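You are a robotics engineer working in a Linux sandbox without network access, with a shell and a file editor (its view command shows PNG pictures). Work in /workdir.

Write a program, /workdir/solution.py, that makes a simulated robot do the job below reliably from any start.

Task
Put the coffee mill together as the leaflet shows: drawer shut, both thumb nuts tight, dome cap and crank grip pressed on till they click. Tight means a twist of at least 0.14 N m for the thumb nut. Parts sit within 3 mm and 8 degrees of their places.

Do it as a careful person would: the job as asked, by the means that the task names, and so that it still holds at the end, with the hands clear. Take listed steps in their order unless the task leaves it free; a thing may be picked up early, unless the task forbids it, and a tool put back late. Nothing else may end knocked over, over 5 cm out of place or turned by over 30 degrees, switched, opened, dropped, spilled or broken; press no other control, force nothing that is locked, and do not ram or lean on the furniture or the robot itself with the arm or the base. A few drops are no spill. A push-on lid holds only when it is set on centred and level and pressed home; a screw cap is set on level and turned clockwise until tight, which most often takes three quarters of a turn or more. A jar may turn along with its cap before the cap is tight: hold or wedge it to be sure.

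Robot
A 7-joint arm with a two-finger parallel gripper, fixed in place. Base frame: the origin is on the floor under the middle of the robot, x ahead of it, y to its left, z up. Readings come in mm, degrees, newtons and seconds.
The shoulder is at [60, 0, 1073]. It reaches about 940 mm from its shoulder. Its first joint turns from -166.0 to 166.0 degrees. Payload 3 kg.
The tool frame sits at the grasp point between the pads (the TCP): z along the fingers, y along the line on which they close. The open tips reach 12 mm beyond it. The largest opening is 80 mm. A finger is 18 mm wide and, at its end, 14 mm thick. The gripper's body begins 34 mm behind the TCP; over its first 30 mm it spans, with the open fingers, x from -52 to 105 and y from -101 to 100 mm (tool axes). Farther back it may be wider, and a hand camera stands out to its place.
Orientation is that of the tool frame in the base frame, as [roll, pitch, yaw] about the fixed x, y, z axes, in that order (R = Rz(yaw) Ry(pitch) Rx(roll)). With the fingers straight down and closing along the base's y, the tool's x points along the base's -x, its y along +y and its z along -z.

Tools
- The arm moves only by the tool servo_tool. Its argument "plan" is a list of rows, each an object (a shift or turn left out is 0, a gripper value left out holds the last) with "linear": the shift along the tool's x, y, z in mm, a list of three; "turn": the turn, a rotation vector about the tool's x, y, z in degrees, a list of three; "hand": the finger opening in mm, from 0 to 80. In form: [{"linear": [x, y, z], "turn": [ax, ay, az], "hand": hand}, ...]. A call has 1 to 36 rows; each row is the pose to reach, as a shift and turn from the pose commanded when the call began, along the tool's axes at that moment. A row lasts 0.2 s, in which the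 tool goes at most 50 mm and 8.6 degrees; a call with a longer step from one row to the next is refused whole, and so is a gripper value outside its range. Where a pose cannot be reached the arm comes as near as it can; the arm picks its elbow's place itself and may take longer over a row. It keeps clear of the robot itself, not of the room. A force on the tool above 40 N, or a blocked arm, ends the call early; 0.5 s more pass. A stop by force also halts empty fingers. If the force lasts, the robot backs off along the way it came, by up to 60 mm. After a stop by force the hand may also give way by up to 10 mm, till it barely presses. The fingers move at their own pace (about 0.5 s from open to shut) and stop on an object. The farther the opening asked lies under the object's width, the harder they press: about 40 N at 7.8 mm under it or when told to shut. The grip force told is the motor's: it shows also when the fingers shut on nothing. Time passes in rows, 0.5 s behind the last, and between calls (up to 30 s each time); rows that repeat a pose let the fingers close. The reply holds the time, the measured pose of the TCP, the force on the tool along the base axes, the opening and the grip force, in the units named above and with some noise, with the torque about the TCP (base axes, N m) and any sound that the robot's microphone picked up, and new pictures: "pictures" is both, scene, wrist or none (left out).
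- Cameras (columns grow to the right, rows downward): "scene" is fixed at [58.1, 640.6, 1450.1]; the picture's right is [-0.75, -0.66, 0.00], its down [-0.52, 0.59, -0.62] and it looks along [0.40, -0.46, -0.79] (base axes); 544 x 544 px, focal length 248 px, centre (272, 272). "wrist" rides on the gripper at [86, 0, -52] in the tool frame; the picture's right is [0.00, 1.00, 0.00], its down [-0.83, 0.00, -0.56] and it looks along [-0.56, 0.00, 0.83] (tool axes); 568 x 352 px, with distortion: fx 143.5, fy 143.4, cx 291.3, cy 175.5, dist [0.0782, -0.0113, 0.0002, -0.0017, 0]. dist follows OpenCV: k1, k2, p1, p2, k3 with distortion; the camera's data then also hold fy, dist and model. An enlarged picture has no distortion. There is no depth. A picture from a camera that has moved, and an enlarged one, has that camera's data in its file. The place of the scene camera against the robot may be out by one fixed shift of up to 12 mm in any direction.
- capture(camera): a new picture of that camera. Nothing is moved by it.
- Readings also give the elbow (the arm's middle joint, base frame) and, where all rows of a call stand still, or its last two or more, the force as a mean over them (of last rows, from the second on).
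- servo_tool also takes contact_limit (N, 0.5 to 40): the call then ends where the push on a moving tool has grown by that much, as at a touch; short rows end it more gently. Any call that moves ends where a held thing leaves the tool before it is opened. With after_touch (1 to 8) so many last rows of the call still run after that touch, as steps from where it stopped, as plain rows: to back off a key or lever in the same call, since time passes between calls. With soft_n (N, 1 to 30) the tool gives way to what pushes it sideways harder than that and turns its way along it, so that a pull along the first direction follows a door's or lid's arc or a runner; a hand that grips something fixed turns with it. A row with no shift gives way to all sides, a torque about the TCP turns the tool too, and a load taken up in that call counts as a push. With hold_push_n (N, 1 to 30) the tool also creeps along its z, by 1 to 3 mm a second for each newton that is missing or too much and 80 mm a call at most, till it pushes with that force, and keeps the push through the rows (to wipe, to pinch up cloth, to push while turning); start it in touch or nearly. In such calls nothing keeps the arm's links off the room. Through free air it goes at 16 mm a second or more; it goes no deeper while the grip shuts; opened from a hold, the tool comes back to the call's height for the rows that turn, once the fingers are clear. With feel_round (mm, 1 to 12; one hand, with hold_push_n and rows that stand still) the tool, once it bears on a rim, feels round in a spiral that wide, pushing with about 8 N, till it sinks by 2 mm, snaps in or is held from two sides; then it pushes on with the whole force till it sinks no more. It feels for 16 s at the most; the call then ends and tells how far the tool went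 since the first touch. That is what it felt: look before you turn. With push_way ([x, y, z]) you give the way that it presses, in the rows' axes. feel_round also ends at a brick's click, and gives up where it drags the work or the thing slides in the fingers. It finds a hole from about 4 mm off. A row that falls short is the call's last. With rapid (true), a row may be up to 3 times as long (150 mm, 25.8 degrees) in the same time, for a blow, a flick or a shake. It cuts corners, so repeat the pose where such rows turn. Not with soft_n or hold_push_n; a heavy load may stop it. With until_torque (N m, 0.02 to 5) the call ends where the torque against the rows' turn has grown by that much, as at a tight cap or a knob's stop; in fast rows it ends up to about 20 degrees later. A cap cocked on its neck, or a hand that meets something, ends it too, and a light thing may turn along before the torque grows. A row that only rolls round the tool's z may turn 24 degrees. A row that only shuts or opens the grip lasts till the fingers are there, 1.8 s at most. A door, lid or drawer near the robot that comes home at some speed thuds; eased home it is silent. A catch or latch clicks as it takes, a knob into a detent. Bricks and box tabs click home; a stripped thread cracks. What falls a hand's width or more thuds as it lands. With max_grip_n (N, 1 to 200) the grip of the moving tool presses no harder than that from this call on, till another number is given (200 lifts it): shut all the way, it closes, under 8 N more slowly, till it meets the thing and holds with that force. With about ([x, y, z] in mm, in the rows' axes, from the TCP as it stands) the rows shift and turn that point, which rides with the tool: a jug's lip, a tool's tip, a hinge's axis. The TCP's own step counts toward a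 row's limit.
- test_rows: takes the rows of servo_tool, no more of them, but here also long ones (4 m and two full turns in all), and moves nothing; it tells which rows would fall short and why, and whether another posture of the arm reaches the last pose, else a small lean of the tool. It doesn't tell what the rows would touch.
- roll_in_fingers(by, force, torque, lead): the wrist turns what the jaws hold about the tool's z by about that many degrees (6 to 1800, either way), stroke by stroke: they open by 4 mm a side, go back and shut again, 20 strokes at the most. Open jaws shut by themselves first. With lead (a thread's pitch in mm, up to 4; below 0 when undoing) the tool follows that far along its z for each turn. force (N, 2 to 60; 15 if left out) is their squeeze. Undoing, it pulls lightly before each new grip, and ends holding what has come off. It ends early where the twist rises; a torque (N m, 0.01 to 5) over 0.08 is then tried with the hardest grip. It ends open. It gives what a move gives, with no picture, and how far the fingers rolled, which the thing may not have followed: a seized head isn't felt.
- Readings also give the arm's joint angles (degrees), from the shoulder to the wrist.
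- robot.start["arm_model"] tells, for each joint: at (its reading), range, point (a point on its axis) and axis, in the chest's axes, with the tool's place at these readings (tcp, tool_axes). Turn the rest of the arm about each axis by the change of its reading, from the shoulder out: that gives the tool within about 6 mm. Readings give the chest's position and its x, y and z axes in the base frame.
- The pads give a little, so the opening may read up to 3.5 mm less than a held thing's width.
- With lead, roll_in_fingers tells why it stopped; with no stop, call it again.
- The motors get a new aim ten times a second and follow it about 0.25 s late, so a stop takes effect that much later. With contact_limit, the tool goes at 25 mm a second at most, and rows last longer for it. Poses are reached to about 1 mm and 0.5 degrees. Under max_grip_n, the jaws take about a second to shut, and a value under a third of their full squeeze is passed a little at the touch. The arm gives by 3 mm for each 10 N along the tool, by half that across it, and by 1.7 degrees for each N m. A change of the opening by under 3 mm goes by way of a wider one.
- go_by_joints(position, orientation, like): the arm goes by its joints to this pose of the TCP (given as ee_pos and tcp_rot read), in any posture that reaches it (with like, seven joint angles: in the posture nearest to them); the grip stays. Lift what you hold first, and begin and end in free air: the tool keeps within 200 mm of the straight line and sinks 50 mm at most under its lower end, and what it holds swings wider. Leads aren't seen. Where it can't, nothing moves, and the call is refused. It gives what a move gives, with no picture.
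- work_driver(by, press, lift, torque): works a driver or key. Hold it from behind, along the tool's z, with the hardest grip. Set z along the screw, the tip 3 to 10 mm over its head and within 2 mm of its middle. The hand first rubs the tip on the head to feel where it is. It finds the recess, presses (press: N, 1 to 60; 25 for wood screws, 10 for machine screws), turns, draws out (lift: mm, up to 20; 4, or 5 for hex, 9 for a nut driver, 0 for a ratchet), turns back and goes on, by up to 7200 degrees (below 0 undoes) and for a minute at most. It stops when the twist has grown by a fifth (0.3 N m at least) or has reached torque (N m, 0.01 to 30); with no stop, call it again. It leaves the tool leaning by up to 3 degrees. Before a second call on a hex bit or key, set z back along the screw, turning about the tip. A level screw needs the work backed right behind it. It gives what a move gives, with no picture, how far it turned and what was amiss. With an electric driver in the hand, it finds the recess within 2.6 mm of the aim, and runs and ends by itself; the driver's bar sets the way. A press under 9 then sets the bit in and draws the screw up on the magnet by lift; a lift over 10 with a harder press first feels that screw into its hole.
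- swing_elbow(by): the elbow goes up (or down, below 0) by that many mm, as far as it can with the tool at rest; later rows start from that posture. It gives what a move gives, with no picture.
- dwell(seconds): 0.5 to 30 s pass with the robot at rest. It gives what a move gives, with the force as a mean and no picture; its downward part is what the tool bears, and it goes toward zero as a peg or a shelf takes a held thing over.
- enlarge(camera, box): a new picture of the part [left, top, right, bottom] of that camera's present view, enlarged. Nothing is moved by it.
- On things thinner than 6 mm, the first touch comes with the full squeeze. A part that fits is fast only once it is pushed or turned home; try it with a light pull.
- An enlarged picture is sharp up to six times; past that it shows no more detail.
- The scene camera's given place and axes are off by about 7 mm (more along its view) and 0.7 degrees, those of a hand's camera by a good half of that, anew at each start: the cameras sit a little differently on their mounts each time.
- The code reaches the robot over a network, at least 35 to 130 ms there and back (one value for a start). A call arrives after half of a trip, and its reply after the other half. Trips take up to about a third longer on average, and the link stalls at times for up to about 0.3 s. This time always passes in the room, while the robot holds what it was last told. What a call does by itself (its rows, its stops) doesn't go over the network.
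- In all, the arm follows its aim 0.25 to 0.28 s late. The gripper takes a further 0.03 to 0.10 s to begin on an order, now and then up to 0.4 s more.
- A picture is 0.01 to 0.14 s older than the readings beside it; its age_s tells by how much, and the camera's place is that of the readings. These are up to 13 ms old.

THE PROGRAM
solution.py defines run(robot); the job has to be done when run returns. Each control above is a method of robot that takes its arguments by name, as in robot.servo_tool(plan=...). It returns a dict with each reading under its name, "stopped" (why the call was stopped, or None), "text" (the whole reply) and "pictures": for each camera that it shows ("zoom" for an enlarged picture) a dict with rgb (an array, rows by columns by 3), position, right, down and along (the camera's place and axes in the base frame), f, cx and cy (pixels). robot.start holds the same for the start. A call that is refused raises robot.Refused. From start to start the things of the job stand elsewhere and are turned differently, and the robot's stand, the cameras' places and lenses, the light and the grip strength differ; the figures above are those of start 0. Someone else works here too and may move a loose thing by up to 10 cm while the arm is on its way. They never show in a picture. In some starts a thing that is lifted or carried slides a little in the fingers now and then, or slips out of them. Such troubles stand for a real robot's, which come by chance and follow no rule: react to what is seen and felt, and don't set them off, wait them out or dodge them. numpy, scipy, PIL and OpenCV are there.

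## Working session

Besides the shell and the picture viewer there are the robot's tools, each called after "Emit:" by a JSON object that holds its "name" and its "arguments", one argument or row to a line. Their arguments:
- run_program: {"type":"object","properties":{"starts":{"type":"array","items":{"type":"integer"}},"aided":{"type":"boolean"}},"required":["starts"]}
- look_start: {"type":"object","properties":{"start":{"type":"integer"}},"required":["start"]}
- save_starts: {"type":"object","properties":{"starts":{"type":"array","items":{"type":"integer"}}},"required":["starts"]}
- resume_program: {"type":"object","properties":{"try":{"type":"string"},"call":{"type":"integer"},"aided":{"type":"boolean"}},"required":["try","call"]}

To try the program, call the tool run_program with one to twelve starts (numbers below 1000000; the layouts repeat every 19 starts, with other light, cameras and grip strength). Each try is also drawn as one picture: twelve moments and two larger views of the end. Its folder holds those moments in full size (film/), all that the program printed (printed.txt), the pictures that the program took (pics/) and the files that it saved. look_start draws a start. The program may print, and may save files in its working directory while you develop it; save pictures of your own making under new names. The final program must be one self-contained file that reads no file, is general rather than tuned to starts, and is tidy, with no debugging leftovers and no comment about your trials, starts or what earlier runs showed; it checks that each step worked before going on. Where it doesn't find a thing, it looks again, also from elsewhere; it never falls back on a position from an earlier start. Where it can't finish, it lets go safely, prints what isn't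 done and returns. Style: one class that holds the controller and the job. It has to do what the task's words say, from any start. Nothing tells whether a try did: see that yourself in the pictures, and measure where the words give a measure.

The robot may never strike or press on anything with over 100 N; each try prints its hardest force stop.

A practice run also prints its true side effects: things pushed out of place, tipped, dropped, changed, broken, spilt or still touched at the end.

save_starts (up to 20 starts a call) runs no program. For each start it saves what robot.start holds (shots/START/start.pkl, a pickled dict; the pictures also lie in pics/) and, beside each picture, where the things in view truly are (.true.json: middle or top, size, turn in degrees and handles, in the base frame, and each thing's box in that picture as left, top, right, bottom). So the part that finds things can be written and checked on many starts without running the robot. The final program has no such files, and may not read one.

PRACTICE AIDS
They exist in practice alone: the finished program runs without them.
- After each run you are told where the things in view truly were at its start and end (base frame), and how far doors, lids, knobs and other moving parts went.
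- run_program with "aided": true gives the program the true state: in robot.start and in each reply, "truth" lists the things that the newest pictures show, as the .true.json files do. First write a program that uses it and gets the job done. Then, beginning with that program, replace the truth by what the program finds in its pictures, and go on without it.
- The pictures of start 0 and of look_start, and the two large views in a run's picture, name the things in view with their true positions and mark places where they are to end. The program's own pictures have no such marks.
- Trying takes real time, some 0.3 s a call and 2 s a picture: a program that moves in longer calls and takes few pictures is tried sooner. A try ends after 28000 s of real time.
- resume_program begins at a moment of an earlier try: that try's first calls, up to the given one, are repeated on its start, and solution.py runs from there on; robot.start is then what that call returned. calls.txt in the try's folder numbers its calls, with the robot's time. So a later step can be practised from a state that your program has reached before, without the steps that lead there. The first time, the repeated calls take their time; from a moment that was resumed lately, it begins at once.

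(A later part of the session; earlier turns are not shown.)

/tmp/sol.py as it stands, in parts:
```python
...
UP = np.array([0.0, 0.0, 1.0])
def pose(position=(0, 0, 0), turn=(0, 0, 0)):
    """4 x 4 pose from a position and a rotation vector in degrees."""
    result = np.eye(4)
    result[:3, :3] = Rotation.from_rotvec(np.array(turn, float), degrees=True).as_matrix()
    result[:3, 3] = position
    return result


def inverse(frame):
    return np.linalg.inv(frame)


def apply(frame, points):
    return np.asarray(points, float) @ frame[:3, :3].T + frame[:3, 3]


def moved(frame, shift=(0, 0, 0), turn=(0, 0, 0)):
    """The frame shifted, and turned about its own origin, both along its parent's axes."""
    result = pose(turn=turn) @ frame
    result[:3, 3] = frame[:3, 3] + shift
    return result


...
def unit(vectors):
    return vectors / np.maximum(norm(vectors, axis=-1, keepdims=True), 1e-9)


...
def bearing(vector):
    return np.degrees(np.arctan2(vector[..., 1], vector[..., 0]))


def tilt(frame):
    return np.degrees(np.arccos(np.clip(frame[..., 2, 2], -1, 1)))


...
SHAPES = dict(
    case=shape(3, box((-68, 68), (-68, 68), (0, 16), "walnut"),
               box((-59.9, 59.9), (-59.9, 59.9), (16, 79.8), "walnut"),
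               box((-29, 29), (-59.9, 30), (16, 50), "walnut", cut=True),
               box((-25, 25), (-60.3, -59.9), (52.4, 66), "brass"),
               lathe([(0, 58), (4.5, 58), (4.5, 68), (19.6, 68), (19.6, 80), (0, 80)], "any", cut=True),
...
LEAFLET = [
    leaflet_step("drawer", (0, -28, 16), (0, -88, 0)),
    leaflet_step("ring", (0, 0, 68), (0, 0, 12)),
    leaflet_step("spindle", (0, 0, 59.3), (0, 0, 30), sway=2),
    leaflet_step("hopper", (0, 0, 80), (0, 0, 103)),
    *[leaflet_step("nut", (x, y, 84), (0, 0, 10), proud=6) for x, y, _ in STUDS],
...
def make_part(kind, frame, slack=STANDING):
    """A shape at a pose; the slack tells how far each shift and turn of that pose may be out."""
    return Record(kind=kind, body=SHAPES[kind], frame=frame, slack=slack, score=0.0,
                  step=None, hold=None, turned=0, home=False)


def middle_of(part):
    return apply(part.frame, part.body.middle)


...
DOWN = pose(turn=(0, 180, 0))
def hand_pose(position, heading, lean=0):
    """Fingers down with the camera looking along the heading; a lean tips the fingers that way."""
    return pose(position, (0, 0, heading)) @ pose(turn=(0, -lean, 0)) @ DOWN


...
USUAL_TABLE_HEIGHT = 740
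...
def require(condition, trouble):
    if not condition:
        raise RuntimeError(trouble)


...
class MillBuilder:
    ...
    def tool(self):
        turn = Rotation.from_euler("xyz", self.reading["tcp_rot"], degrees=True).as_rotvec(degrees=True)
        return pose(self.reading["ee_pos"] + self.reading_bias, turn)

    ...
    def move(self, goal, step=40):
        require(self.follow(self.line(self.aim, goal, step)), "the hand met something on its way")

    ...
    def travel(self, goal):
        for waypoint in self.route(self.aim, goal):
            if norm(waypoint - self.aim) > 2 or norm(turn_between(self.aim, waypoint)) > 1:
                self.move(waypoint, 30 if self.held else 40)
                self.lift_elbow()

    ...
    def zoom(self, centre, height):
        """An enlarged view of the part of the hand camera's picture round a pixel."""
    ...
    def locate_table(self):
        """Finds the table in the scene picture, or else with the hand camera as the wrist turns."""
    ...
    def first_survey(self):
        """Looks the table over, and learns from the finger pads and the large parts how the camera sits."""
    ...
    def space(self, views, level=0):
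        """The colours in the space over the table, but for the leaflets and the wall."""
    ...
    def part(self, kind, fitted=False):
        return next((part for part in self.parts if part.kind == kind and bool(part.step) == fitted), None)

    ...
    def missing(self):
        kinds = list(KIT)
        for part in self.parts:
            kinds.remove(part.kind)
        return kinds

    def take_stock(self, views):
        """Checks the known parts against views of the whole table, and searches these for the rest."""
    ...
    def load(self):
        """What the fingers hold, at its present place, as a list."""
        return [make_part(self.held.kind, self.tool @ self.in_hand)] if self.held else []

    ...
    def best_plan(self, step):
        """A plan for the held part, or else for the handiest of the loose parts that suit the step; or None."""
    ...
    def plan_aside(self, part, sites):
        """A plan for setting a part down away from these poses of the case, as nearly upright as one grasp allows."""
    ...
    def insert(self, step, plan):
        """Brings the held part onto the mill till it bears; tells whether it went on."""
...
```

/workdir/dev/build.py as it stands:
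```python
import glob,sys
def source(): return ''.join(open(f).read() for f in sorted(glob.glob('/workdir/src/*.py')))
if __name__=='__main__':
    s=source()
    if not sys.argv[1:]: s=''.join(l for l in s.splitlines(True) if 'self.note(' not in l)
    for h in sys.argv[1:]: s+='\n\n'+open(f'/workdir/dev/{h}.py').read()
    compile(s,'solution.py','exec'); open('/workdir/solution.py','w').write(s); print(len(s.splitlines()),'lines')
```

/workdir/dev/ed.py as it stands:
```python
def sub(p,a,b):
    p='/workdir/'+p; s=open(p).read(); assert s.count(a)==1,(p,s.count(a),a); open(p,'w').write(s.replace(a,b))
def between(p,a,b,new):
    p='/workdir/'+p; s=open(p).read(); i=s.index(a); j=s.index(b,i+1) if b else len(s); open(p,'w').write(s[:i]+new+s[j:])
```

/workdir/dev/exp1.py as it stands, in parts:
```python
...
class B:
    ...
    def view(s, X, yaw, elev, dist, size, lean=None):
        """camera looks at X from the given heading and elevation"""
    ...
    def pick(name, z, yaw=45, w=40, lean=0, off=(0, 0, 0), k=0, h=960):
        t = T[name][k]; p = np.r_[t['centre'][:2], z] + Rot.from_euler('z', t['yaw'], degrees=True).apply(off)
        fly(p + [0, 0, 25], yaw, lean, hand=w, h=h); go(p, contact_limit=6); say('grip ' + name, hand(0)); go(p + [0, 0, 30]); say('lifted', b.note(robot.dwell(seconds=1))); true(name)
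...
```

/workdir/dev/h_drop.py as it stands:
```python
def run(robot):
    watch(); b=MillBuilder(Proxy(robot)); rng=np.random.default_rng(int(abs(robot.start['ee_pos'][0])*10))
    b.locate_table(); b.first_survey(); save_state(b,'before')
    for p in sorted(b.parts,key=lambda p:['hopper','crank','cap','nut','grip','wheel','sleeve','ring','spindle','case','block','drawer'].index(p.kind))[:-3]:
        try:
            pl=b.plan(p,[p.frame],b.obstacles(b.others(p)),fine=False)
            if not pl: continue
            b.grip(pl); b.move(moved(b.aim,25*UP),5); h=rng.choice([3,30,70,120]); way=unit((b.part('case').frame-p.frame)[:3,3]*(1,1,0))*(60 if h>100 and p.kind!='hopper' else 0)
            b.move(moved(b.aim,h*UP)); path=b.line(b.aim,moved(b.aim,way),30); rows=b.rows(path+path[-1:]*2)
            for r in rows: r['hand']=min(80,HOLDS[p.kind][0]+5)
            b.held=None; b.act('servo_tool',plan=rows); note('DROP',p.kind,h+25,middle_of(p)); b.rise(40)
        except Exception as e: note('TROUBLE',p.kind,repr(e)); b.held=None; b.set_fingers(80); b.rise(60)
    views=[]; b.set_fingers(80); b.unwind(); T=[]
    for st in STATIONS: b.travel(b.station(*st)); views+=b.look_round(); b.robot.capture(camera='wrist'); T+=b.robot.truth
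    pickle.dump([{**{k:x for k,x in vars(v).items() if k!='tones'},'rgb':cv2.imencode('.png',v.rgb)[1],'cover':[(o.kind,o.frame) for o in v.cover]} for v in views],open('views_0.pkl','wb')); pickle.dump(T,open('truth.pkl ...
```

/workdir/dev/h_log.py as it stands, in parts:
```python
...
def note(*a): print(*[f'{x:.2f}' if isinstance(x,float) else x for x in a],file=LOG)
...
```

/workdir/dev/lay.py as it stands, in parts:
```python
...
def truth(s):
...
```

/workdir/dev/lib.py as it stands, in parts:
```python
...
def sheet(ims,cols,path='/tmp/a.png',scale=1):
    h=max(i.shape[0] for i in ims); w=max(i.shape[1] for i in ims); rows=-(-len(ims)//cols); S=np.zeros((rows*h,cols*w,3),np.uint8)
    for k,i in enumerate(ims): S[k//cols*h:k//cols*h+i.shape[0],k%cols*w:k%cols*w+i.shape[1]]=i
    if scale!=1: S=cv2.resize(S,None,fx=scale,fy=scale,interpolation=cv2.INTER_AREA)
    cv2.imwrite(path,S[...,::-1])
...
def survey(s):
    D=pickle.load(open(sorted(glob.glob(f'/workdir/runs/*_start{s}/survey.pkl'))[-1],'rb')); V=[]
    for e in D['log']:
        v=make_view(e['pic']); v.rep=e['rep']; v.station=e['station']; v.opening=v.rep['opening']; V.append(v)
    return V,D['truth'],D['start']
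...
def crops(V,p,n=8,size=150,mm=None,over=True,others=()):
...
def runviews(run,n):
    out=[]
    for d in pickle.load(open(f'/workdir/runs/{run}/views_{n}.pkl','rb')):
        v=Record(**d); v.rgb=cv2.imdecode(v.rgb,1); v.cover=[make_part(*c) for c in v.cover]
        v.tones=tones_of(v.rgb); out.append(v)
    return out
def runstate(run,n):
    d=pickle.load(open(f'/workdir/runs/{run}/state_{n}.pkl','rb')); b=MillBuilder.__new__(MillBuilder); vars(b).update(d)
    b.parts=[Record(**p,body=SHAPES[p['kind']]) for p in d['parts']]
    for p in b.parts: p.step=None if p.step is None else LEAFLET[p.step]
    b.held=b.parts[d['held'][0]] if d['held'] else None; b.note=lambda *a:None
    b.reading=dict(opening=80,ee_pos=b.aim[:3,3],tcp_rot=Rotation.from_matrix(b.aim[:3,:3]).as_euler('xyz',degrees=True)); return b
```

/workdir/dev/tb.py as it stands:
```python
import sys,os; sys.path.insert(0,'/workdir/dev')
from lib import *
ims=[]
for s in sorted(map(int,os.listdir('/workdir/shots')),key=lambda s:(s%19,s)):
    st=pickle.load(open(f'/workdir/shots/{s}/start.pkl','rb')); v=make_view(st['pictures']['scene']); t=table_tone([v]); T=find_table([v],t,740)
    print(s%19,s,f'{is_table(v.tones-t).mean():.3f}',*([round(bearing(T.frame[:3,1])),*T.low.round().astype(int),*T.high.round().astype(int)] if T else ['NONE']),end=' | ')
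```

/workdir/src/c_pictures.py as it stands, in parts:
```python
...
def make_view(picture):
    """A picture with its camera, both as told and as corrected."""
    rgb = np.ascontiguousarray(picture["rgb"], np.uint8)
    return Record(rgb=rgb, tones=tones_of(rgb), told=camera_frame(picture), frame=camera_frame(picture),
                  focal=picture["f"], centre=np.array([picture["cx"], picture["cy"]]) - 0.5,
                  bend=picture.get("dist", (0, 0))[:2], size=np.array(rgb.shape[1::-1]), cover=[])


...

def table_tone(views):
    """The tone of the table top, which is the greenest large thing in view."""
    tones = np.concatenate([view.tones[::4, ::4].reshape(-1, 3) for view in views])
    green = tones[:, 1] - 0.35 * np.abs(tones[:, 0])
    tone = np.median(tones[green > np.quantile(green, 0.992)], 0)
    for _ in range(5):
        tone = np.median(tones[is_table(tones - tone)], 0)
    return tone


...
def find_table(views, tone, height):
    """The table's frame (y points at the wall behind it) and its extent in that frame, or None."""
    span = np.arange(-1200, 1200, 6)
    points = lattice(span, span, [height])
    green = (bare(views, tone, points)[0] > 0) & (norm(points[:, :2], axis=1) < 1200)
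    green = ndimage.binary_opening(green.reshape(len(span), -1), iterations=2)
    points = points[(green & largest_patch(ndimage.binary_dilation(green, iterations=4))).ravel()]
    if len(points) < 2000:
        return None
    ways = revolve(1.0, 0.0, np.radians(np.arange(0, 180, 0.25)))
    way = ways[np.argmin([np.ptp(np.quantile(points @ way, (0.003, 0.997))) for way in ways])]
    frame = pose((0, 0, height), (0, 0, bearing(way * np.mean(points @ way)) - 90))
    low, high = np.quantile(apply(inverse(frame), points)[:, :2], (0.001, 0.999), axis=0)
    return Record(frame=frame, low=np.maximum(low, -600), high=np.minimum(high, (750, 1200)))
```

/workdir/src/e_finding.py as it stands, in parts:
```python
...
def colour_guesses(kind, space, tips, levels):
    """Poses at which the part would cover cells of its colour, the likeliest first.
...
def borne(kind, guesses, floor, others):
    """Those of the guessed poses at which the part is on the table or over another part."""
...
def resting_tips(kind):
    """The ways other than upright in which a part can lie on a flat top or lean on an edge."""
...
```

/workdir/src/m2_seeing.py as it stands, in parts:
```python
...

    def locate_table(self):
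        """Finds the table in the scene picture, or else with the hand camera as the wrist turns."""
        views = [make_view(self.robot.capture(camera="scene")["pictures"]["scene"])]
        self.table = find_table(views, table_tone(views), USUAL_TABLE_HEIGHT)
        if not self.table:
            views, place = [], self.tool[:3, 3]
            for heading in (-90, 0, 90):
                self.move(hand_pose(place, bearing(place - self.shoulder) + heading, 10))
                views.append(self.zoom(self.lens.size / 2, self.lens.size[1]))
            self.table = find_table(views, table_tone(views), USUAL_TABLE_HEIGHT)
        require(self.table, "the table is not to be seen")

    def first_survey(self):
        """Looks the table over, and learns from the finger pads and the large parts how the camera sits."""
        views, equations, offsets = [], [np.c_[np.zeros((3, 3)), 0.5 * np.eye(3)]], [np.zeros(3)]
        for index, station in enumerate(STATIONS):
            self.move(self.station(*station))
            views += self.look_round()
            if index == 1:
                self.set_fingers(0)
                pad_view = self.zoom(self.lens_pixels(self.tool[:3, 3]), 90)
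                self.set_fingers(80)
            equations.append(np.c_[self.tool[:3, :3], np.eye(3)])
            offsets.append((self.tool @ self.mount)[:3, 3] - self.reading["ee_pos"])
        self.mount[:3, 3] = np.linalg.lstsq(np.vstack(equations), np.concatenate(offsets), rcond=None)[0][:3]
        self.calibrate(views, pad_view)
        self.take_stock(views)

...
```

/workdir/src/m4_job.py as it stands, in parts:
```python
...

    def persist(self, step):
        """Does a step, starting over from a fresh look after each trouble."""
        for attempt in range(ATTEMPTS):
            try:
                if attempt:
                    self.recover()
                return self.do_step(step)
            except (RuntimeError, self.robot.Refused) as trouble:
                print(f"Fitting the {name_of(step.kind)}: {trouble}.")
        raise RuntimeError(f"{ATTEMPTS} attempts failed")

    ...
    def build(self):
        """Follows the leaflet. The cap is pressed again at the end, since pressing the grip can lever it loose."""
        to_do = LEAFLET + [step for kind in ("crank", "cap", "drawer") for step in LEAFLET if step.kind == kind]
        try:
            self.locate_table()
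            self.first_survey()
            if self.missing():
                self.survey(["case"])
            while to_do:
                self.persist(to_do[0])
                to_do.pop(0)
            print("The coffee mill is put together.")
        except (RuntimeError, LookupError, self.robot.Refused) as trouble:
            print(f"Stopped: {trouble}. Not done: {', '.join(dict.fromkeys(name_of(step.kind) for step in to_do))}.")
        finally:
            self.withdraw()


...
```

```bash
cd /workdir && export OMP_NUM_THREADS=1 OPENBLAS_NUM_THREADS=1 && cat > /tmp/e4.py <<'E'
import sys; sys.path.insert(0,'/workdir/dev')
from ed import *
m1,m2,m3,m4=[f'src/{n}.py' for n in ('m1_motion','m2_seeing','m3_planning','m4_job')]
c='src/c_pictures.py'
sub(c,'''def table_tone(views):
    """The tone of the table top, which is the greenest large thing in view."""''','''def table_tone(views, share=0.04):
    """The tone of the table top, which is the greenest thing that fills this share of the views."""''')
sub(c,'np.quantile(green, 0.992)','np.quantile(green, 1 - share)')
sub(c,'''    return Record(frame=frame, low=np.maximum(low, -600), high=np.minimum(high, (750, 1200)))''','''    if low[1] < 200 or not 400 < high[1] - low[1] < 620:
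        return None
    return Record(frame=frame, low=np.maximum(low, -600), high=np.minimum(high, (750, 1200)))''')
between(m2,'    def locate_table(self):','    def first_survey','''    def locate_table(self, camera):
        """Finds the table with the scene camera, or with the hand camera as the wrist turns."""
        views, place = [make_view(self.robot.capture(camera=camera)["pictures"][camera])], self.tool[:3, 3]
        for heading in (-90, 0, 90) if camera == "wrist" else ():
            self.move(hand_pose(place, bearing(place - self.shoulder) + heading, 10))
            views.append(self.zoom(self.lens.size / 2, self.lens.size[1]))
        table = find_table(views, table_tone(views, 0.008), USUAL_TABLE_HEIGHT)
        require(table, "the table is not to be seen")
        self.table = table

''')
sub(m4,'''    def persist(self, step):''','''    def take_bearings(self):
        """Finds the table and the parts on it."""
        for camera in ("scene", "wrist", "wrist"):
            try:
                self.locate_table(camera)
                self.first_survey()
                if self.missing():
                    self.survey(["case"])
                return
            except (RuntimeError, self.robot.Refused) as trouble:
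                print(f"Looking round: {trouble}.")
        raise RuntimeError("the work is not to be found")

    def persist(self, step):''')
sub(m4,'''            self.locate_table()
            self.first_survey()
            if self.missing():
                self.survey(["case"])
            while to_do:''','''            self.take_bearings()
            while to_do:''')
E
python3 /tmp/e4.py; sed -i 's/table_tone(\[v\])/table_tone([v],.008)/' dev/tb.py; cat > dev/dr.py <<'E'
import sys,re; sys.path.insert(0,'/workdir/dev')
from lib import *
def dropped(r):
    if r.startswith('031'):
        n=int(re.findall(r'state_(\d+)',glob.glob(f'/workdir/runs/{r}/state_*')[0])[0]); return runstate(r,n),runviews(r,0)
    r,n=r.split(':'); return runstate(r,n),runviews(r,n)
if __name__=='__main__':
  for r in sys.argv[1:]:
    b,V=dropped(r); old=list(b.parts); t0=time.time(); b.take_stock(V); print(r,round(time.time()-t0),'s missing',b.missing())
    for p in b.parts:
        if not any(p is q for q in old):
            t0=time.time(); step=next(s for s in LEAFLET if s.kind==p.kind); pl=tilt(p.frame)>5 and b.best_plan(step)
            print('  ',p.kind,f'{p.score:.2f}',middle_of(p),round(tilt(p.frame)),pl and (round(pl.cost),round(tilt(pl.pick@DOWN)),round(tilt(pl.place@DOWN))),end=' ')
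            if tilt(p.frame)>5:
                try: pl=b.plan_aside(p,[b.part('case').frame]); print('aside',round(pl.cost),round(tilt(pl.pick@DOWN)),round(tilt(pl.place@DOWN)),'tilt',round(tilt(pl.seat)),end=' ')
                except RuntimeError as e: print(e,end=' ')
            print(round(time.time()-t0),'s')
E
python3 dev/dr.py 029_start26:469 031_start42 031_start39 031_start45 031_start51
```

```text
029_start26:469 24 s missing ['spindle']
031_start42 38 s missing ['spindle']
   grip 0.29 [360.2  560.95 761.62] 170 None the hand cannot get at the grip 1 s
   nut 0.68 [616.33 149.05 749.59] 0 False 0 s
   nut 0.61 [600.4  269.45 749.79] 0 False 0 s
031_start39 24 s missing []
   grip 0.65 [242.25 432.32 752.95] 80 (21, 34, 45) aside 21 34 48 tilt 0 1 s
   cap 0.35 [425.02 279.19 747.39] 8 (4, 4, 12) aside 4 4 12 tilt 0 0 s
031_start45 21 s missing []
   grip 0.63 [-83.27 516.53 752.73] 80 (20, 26, 51) aside 20 26 54 tilt 0 0 s
031_start51 10 s missing []
   sleeve 0.68 [441.07 733.9  746.62] 0 False 0 s
```

```bash
cd /workdir && export OMP_NUM_THREADS=1 OPENBLAS_NUM_THREADS=1 && python3 - <<'E'
import sys; sys.path.insert(0,'/workdir/dev')
from ed import *
between('src/e_finding.py','def borne(','def best_fits','''def borne(kind, guesses, floor, others):
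    """Those of the guessed poses at which the part's foot is on the table or over another part."""
    for frame in guesses:
        points = apply(frame, SHAPES[kind].cloud)
        foot = points[points[:, 2] < points[:, 2].min() + 1].mean(0)
        if foot[2] < floor + 2 or any((np.abs(apply(inverse(other.frame), foot) - other.body.middle)
                                       < other.body.high - other.body.middle)[:2].all() for other in others):
            yield frame


''')
E
cat > /tmp/r.py <<'E'
import sys; sys.path.insert(0,'/workdir/dev')
from dr import *
ims=[]
for r,kind,c,tl in (('029_start26:469','spindle',(63,700,797),48),('031_start42','spindle',(597,440,801),43),('031_start42','grip',(356,557,752),80)):
    b,V=dropped(r); O=[p for p in b.parts if p.kind!=kind]; sp=b.space(V); p=make_part(kind,pose(c-SHAPES[kind].middle)); ims+=crops(V,p,6,200,over=False)
    G=list(borne(kind,colour_guesses(kind,sp,[np.eye(4)]+resting_tips(kind),[0,4,14,80]),sp.frame[2,3],O))
    near=[(i,round(norm(apply(f,p.body.middle)-c)),round(tilt(f)),round(bearing(f[:3,2]))) for i,f in enumerate(G) if norm(apply(f,p.body.middle)-c)<12 and abs(tilt(f)-tl)<14]
    print(r,kind,len(G),near[:8]); print('  top',[(*apply(f,p.body.middle).round().astype(int).tolist(),round(tilt(f))) for f in G[:120:15]])
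sheet(ims[6:],6)
E
python3 /tmp/r.py
```

```text
029_start26:469 spindle 1206 []
  top [(-15, 674, 763, 94), (-30, 664, 749, 94), (-405, 549, 797, 27), (-50, 659, 786, 51), (-25, 709, 753, 94), (-380, 719, 765, 75), (-410, 639, 765, 75), (-35, 654, 763, 94)]
031_start42 spindle 1081 [(838, 9, 39, -70)]
  top [(420, 823, 749, 94), (402, 777, 797, 27), (353, 749, 801, 15), (370, 724, 790, 39), (339, 756, 797, 27), (402, 805, 803, 0), (427, 816, 765, 75), (151, 851, 782, 51)]
031_start42 grip 1101 [(0, 3, 80, 17), (5, 3, 80, -107), (10, 4, 80, -149), (15, 11, 80, 170), (17, 5, 80, -38), (23, 7, 80, 100)]
  top [(356, 554, 753, 80), (367, 558, 753, 80), (356, 561, 761, 27), (508, 310, 764, 39), (505, 307, 760, 170), (434, 307, 761, 27), (431, 303, 764, 39), (438, 310, 775, 27)]
```

View /tmp/a.png

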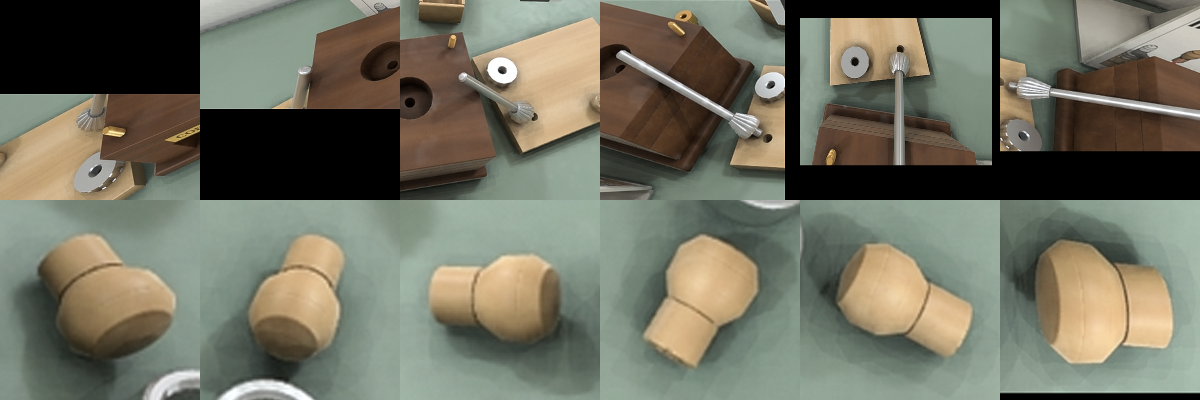

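```bash
cd /workdir && python3 - <<'E'
s=open('dev/h_drop.py').read()
s=s.replace("b.locate_table(); b.first_survey();","b.locate_table('wrist'); note('TABLE',b.table.low,b.table.high); b.first_survey();")
s=s.replace("h=rng.choice([3,30,70,120]); way=unit((b.part('case').frame-p.frame)[:3,3]*(1,1,0))*(60 if h>100 and p.kind!='hopper' else 0)","h=120; way=unit((b.shoulder-p.frame[:3,3])*(1,1,0))*(rng.uniform(0,40) if norm(p.frame[:2,3])>560 else 0)")
s=s.replace("b.move(moved(b.aim,h*UP)); path=","b.travel(hand_pose(b.aim[:3,3]+h*UP+way,bearing(b.aim[:3,3]-b.shoulder)+rng.uniform(-30,30),rng.uniform(30,50) if p.kind not in('spindle','grip') else rng.uniform(-20,20))); way=way*0; path=")
s=s.replace(".index(p.kind))[:-3]:",".index(p.kind))[1:-3]:")
open('dev/h_drop.py','w').write(s)
E
python3 dev/build.py h_log h_drop
```

```text
1870 lines
```

Emit:
{"name": "run_program", "arguments": {
  "starts": [39,43,45,47],
  "aided": true
}}

```text
start 39: the program crashed; ended at 120 s after 100 calls; force stops 0; side effects: none; picture: runs/033_start39/film.png
truly, at the start (base frame, mm): coffee mill case middle [540.0, 352.0, 787.0], turned -39.0 degrees; burr ring middle [322.0, 628.0, 750.0], turned -69.0 degrees; mill spindle middle [515.0, 523.0, 807.0], turned -39.0 degrees; bean hopper middle [638.0, 194.0, 769.0], turned 125.0 degrees; spindle sleeve middle [369.0, 210.0, 746.0], turned 156.0 degrees; setting wheel middle [440.0, 543.0, 758.0], turned -60.0 degrees; mill crank middle [436.0, 197.0, 750.0], turned -120.0 degrees; mill drawer middle [226.0, 360.0, 758.0], turned 37.0 degrees; thumb nut middle [360.0, 286.0, 749.0], turned 33.0 degrees; thumb nut middle [372.0, 433.0, 749.0], turned -163.0 degrees; dome cap middle [424.0, 279.0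, 748.0], turned 30.0 degrees; crank grip middle [312.0, 375.0, 759.0], turned 22.0 degrees; leaflet middle [748.0, 359.0, 888.0], turned -45.0 degrees
truly, at the end (base frame, mm): coffee mill case middle [540.0, 352.0, 787.0], turned -39.0 degrees; burr ring middle [322.0, 628.0, 750.0], turned -69.0 degrees; mill spindle middle [515.0, 523.0, 807.0], turned -39.0 degrees; bean hopper middle [638.0, 194.0, 769.0], turned 125.0 degrees; spindle sleeve middle [369.0, 210.0, 746.0], turned 156.0 degrees; setting wheel middle [440.0, 543.0, 758.0], turned -60.0 degrees; mill crank middle [437.0, 224.0, 750.0], turned -80.0 degrees; mill drawer middle [226.0, 360.0, 758.0], turned 37.0 degrees; thumb nut middle [372.0, 433.0, 749.0], turned -163.0 degrees; dome cap middle [424.0, 279.0, 748.0], turned 30.0 degrees; leaflet middle [748.0, 359.0, 888.0], turned -45.0 degrees; light switch rocker middle [874.0, 308.0, 1193.0], turned to 7.0 degrees (shut -7.0, open 7.0)
truly, parts that move: light switch rocker turns from -7 (shut) to 7 (open) degrees: 7 at the start, 7 to 7 on the way, 7 at the end
Traceback (most recent call last):
  File "solution.py", line 1863, in run
    b.grip(pl); b.move(moved(b.aim,25*UP),5); h=120; way=unit((b.shoulder-p.frame[:3,3])*(1,1,0))*(rng.uniform(0,40) if norm(p.frame[:2,3])>560 else 0)
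    ~~~~~~^^^^
  File "solution.py", line 1482, in grip
    self.travel(above @ plan.pick @ plan.offset)
    ~~~~~~~~~~~^^^^^^^^^^^^^^^^^^^^^^^^^^^^^^^^^
  File "solution.py", line 965, in travel
    self.move(waypoint, 30 if self.held else 40)
    ~~~~~~~~~^^^^^^^^^^^^^^^^^^^^^^^^^^^^^^^^^^^
  File "solution.py", line 942, in move
    require(self.follow(self.line(self.aim, goal, step)), "the hand met something on its way")
            ~~~~~~~~~~~^^^^^^^^^^^^^^^^^^^^^^^^^^^^^^^^^
  File "solution.py", line 938, in follow
    raise RuntimeError("the arm fell short")
RuntimeError: the arm fell short

During handling of the above exception, another exception occurred:

Traceback (most recent call last):
  File "solution.py", line 1867, in run
    except Exception as e: note('TROUBLE',p.kind,repr(e)); b.held=None; b.set_fingers(80); b.rise(60)
                                                                                           ~~~~~~^^^^
  File "solution.py", line 955, in rise
    self.move(moved(self.aim, height * UP), 10)
    ~~~~~~~~~^^^^^^^^^^^^^^^^^^^^^^^^^^^^^^^^^^
  File "solution.py", line 942, in move
    require(self.follow(self.line(self.aim, goal, step)), "the hand met something on its way")
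            ~~~~~~~~~~~^^^^^^^^^^^^^^^^^^^^^^^^^^^^^^^^^
  File "solution.py", line 938, in follow
    raise RuntimeError("the arm fell short")
RuntimeError: the arm fell short

start 43: the program ran to its end; ended at 367 s after 288 calls; force stops 0; side effects: cm knob on the floor; cm wheel was dropped, not set down; cm burr was dropped, not set down; cm spindle was dropped, not set down; cm crank was dropped, not set down; picture: runs/033_start43/film.png
truly, at the start (base frame, mm): coffee mill case middle [612.0, 333.0, 787.0], turned 39.0 degrees; burr ring middle [493.0, 260.0, 750.0], turned 168.0 degrees; mill spindle middle [471.0, 517.0, 807.0], turned -34.0 degrees; bean hopper middle [715.0, 175.0, 769.0], turned -131.0 degrees; spindle sleeve middle [553.0, 613.0, 746.0], turned 103.0 degrees; setting wheel middle [239.0, 464.0, 744.0], turned -105.0 degrees; mill crank middle [544.0, 160.0, 750.0], turned 152.0 degrees; mill drawer middle [316.0, 316.0, 758.0], turned -4.0 degrees; thumb nut middle [500.0, 410.0, 749.0], turned -163.0 degrees; thumb nut middle [402.0, 275.0, 749.0], turned 104.0 degrees; dome cap middle [222.0, 522.0, 748.0], turned -101.0 degrees; crank grip middle [195.0, 427.0, 759.0], turned 180.0 degrees; parts block middle [408.0, 524.0, 747.0], turned -34.0 degrees; spoon pot middle [99.0, 587.0, 782.0], turned -45.0 degrees; cup peg middle [180.0, 725.0, 787.0], turned -45.0 degrees
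truly, at the end (base frame, mm): coffee mill case middle [612.0, 333.0, 787.0], turned 39.0 degrees; burr ring middle [531.0, 301.0, 758.0], turned 115.0 degrees; mill spindle middle [471.0, 517.0, 807.0], turned -1.0 degrees; bean hopper middle [715.0, 175.0, 769.0], turned -131.0 degrees; spindle sleeve middle [553.0, 613.0, 746.0], turned 103.0 degrees; setting wheel middle [240.0, 471.0, 744.0], turned 145.0 degrees; mill crank middle [624.0, 194.0, 750.0], turned 45.0 degrees; mill drawer middle [316.0, 316.0, 758.0], turned -4.0 degrees; thumb nut middle [473.0, 355.0, 751.0], turned -18.0 degrees; thumb nut middle [369.0, 269.0, 749.0], turned 125.0 degrees; dome cap middle [243.0, 617.0, 748.0], turned 101.0 degrees; parts block middle [408.0, 523.0, 747.0], turned -34.0 degrees; leaflet middle [769.0, 399.0, 888.0], turned -46.0 degrees
truly, parts that move: light switch rocker turns from -7 (shut) to 7 (open) degrees: 7 at the start, 7 to 7 on the way, 7 at the end

start 45: the program crashed; ended at 149 s after 114 calls; force stops 0; side effects: none; picture: runs/033_start45/film.png
truly, at the start (base frame, mm): coffee mill case middle [215.0, 618.0, 787.0], turned -117.0 degrees; burr ring middle [-222.0, 638.0, 750.0], turned 91.0 degrees; mill spindle middle [58.0, 675.0, 807.0], turned -2.0 degrees; bean hopper middle [400.0, 579.0, 769.0], turned 99.0 degrees; spindle sleeve middle [-99.0, 762.0, 746.0], turned 138.0 degrees; setting wheel middle [102.0, 403.0, 744.0], turned -138.0 degrees; mill crank middle [227.0, 435.0, 750.0], turned 145.0 degrees; mill drawer middle [42.0, 505.0, 758.0], turned -159.0 degrees; thumb nut middle [380.0, 402.0, 749.0], turned 145.0 degrees; thumb nut middle [385.0, 688.0, 749.0], turned -43.0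 degrees; dome cap middle [-8.0, 717.0, 748.0], turned -107.0 degrees; crank grip middle [-89.0, 538.0, 759.0], turned -133.0 degrees; parts block middle [2.0, 647.0, 747.0], turned -2.0 degrees
truly, at the end (base frame, mm): coffee mill case middle [215.0, 618.0, 787.0], turned -117.0 degrees; burr ring middle [-222.0, 638.0, 750.0], turned 91.0 degrees; mill spindle middle [58.0, 675.0, 807.0], turned -2.0 degrees; bean hopper middle [400.0, 579.0, 769.0], turned 99.0 degrees; setting wheel middle [102.0, 403.0, 744.0], turned -138.0 degrees; mill crank middle [240.0, 477.0, 750.0], turned 108.0 degrees; mill drawer middle [42.0, 505.0, 758.0], turned -159.0 degrees; thumb nut middle [295.0, 361.0, 749.0], turned -145.0 degrees; thumb nut middle [385.0, 688.0, 749.0], turned -43.0 degrees; crank grip middle [-89.0, 538.0, 759.0], turned -133.0 degrees; light switch rocker middle [400.0, 835.0, 1193.0], turned to 7.0 degrees (shut -7.0, open 7.0)
truly, parts that move: light switch rocker turns from -7 (shut) to 7 (open) degrees: 7 at the start, 7 to 7 on the way, 7 at the end
Traceback (most recent call last):
  File "solution.py", line 1863, in run
    b.grip(pl); b.move(moved(b.aim,25*UP),5); h=120; way=unit((b.shoulder-p.frame[:3,3])*(1,1,0))*(rng.uniform(0,40) if norm(p.frame[:2,3])>560 else 0)
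    ~~~~~~^^^^
  File "solution.py", line 1480, in grip
    self.unwind()
    ~~~~~~~~~~~^^
  File "solution.py", line 995, in unwind
    self.travel(home)
    ~~~~~~~~~~~^^^^^^
  File "solution.py", line 965, in travel
    self.move(waypoint, 30 if self.held else 40)
    ~~~~~~~~~^^^^^^^^^^^^^^^^^^^^^^^^^^^^^^^^^^^
  File "solution.py", line 942, in move
    require(self.follow(self.line(self.aim, goal, step)), "the hand met something on its way")
            ~~~~~~~~~~~^^^^^^^^^^^^^^^^^^^^^^^^^^^^^^^^^
  File "solution.py", line 938, in follow
    raise RuntimeError("the arm fell short")
RuntimeError: the arm fell short

During handling of the above exception, another exception occurred:

Traceback (most recent call last):
  File "solution.py", line 1867, in run
    except Exception as e: note('TROUBLE',p.kind,repr(e)); b.held=None; b.set_fingers(80); b.rise(60)
                                                                                           ~~~~~~^^^^
  File "solution.py", line 955, in rise
    self.move(moved(self.aim, height * UP), 10)
    ~~~~~~~~~^^^^^^^^^^^^^^^^^^^^^^^^^^^^^^^^^^
  File "solution.py", line 942, in move
    require(self.follow(self.line(self.aim, goal, step)), "the hand met something on its way")
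            ~~~~~~~~~~~^^^^^^^^^^^^^^^^^^^^^^^^^^^^^^^^^
  File "solution.py", line 938, in follow
    raise RuntimeError("the arm fell short")
RuntimeError: the arm fell short

start 47: the program crashed; ended at 347 s after 230 calls; force stops 0; side effects: cm nut1 on the floor; picture: runs/033_start47/film.png
truly, at the start (base frame, mm): coffee mill case middle [516.0, 429.0, 787.0], turned -61.0 degrees; burr ring middle [264.0, 534.0, 750.0], turned 137.0 degrees; mill spindle middle [482.0, 606.0, 807.0], turned -35.0 degrees; bean hopper middle [644.0, 290.0, 769.0], turned 81.0 degrees; spindle sleeve middle [186.0, 497.0, 746.0], turned 96.0 degrees; setting wheel middle [264.0, 666.0, 744.0], turned 135.0 degrees; mill crank middle [444.0, 290.0, 750.0], turned 49.0 degrees; mill drawer middle [306.0, 407.0, 758.0], turned -123.0 degrees; thumb nut middle [558.0, 209.0, 749.0], turned -50.0 degrees; thumb nut middle [411.0, 340.0, 749.0], turned 173.0 degrees; dome cap middle [321.0, 592.0, 748.0], turned 82.0 degrees; crank grip middle [347.0, 525.0, 759.0], turned -66.0 degrees; parts block middle [420.0, 613.0, 747.0], turned -35.0 degrees
truly, at the end (base frame, mm): coffee mill case middle [516.0, 429.0, 787.0], turned -60.0 degrees; burr ring middle [264.0, 534.0, 750.0], turned 137.0 degrees; mill spindle middle [482.0, 606.0, 807.0], turned -35.0 degrees; bean hopper middle [644.0, 290.0, 769.0], turned 81.0 degrees; spindle sleeve middle [211.0, 621.0, 746.0], turned 152.0 degrees; setting wheel middle [259.0, 663.0, 744.0], turned 124.0 degrees; mill crank middle [451.0, 311.0, 750.0], turned 62.0 degrees; mill drawer middle [306.0, 407.0, 758.0], turned -123.0 degrees; thumb nut middle [495.0, 176.0, 749.0], turned 74.0 degrees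; dome cap middle [364.0, 641.0, 764.0], turned 147.0 degrees; crank grip middle [335.0, 512.0, 759.0], turned -98.0 degrees; spoon pot middle [99.0, 658.0, 782.0], turned -45.0 degrees
truly, parts that move: light switch rocker turns from -7 (shut) to 7 (open) degrees: 7 at the start, 7 to 7 on the way, 7 at the end
Traceback (most recent call last):
  File "solution.py", line 1868, in run
    views=[]; b.set_fingers(80); b.unwind(); T=[]
                                 ~~~~~~~~^^
  File "solution.py", line 995, in unwind
    self.travel(home)
    ~~~~~~~~~~~^^^^^^
  File "solution.py", line 965, in travel
    self.move(waypoint, 30 if self.held else 40)
    ~~~~~~~~~^^^^^^^^^^^^^^^^^^^^^^^^^^^^^^^^^^^
  File "solution.py", line 942, in move
    require(self.follow(self.line(self.aim, goal, step)), "the hand met something on its way")
            ~~~~~~~~~~~^^^^^^^^^^^^^^^^^^^^^^^^^^^^^^^^^
  File "solution.py", line 938, in follow
    raise RuntimeError("the arm fell short")
RuntimeError: the arm fell short
```

```bash
cd /workdir; grep -hE "TROUBLE|TABLE" runs/032*/log.txt; python3 - <<'E'
import pickle,glob
for d in sorted(glob.glob('/workdir/runs/032*/truth.pkl')):
    print(d[14:25],{(t['name'],t['tilt'],tuple(t['centre'])) for t in pickle.load(open(d,'rb')) if t.get('tilt',0)>3 and t['name']!='leaflet'})
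E
```

```text
grep: runs/032*/log.txt: No such file or directory
```

```bash
cd /workdir && wc -l src/*.py && ls dev
```

```text
   15 src/0_head.py
  223 src/a_geometry.py
   83 src/b_shapes.py
   91 src/c_pictures.py
  137 src/d_fitting.py
  205 src/e_finding.py
   83 src/g_hand.py
  162 src/m1_motion.py
  213 src/m2_seeing.py
  260 src/m3_planning.py
  331 src/m4_job.py
 1803 total
acc.py
base.py
bias.py
build.py
cal.pkl
det.py
dr.py
ed.py
exp1.py
h_a.py
h_b.py
h_drop.py
h_log.py
h_nut.py
h_survey.py
holds.py
lay.py
lib.py
lk.py
m1.py
m2.py
m3.py
maps.py
meas.py
mont.py
nuts.py
off.py
orth.py
pics.py
pl.py
q.py
rank.py
sh.sh
st.py
sw.py
tb.py
why.py
why2.py
```

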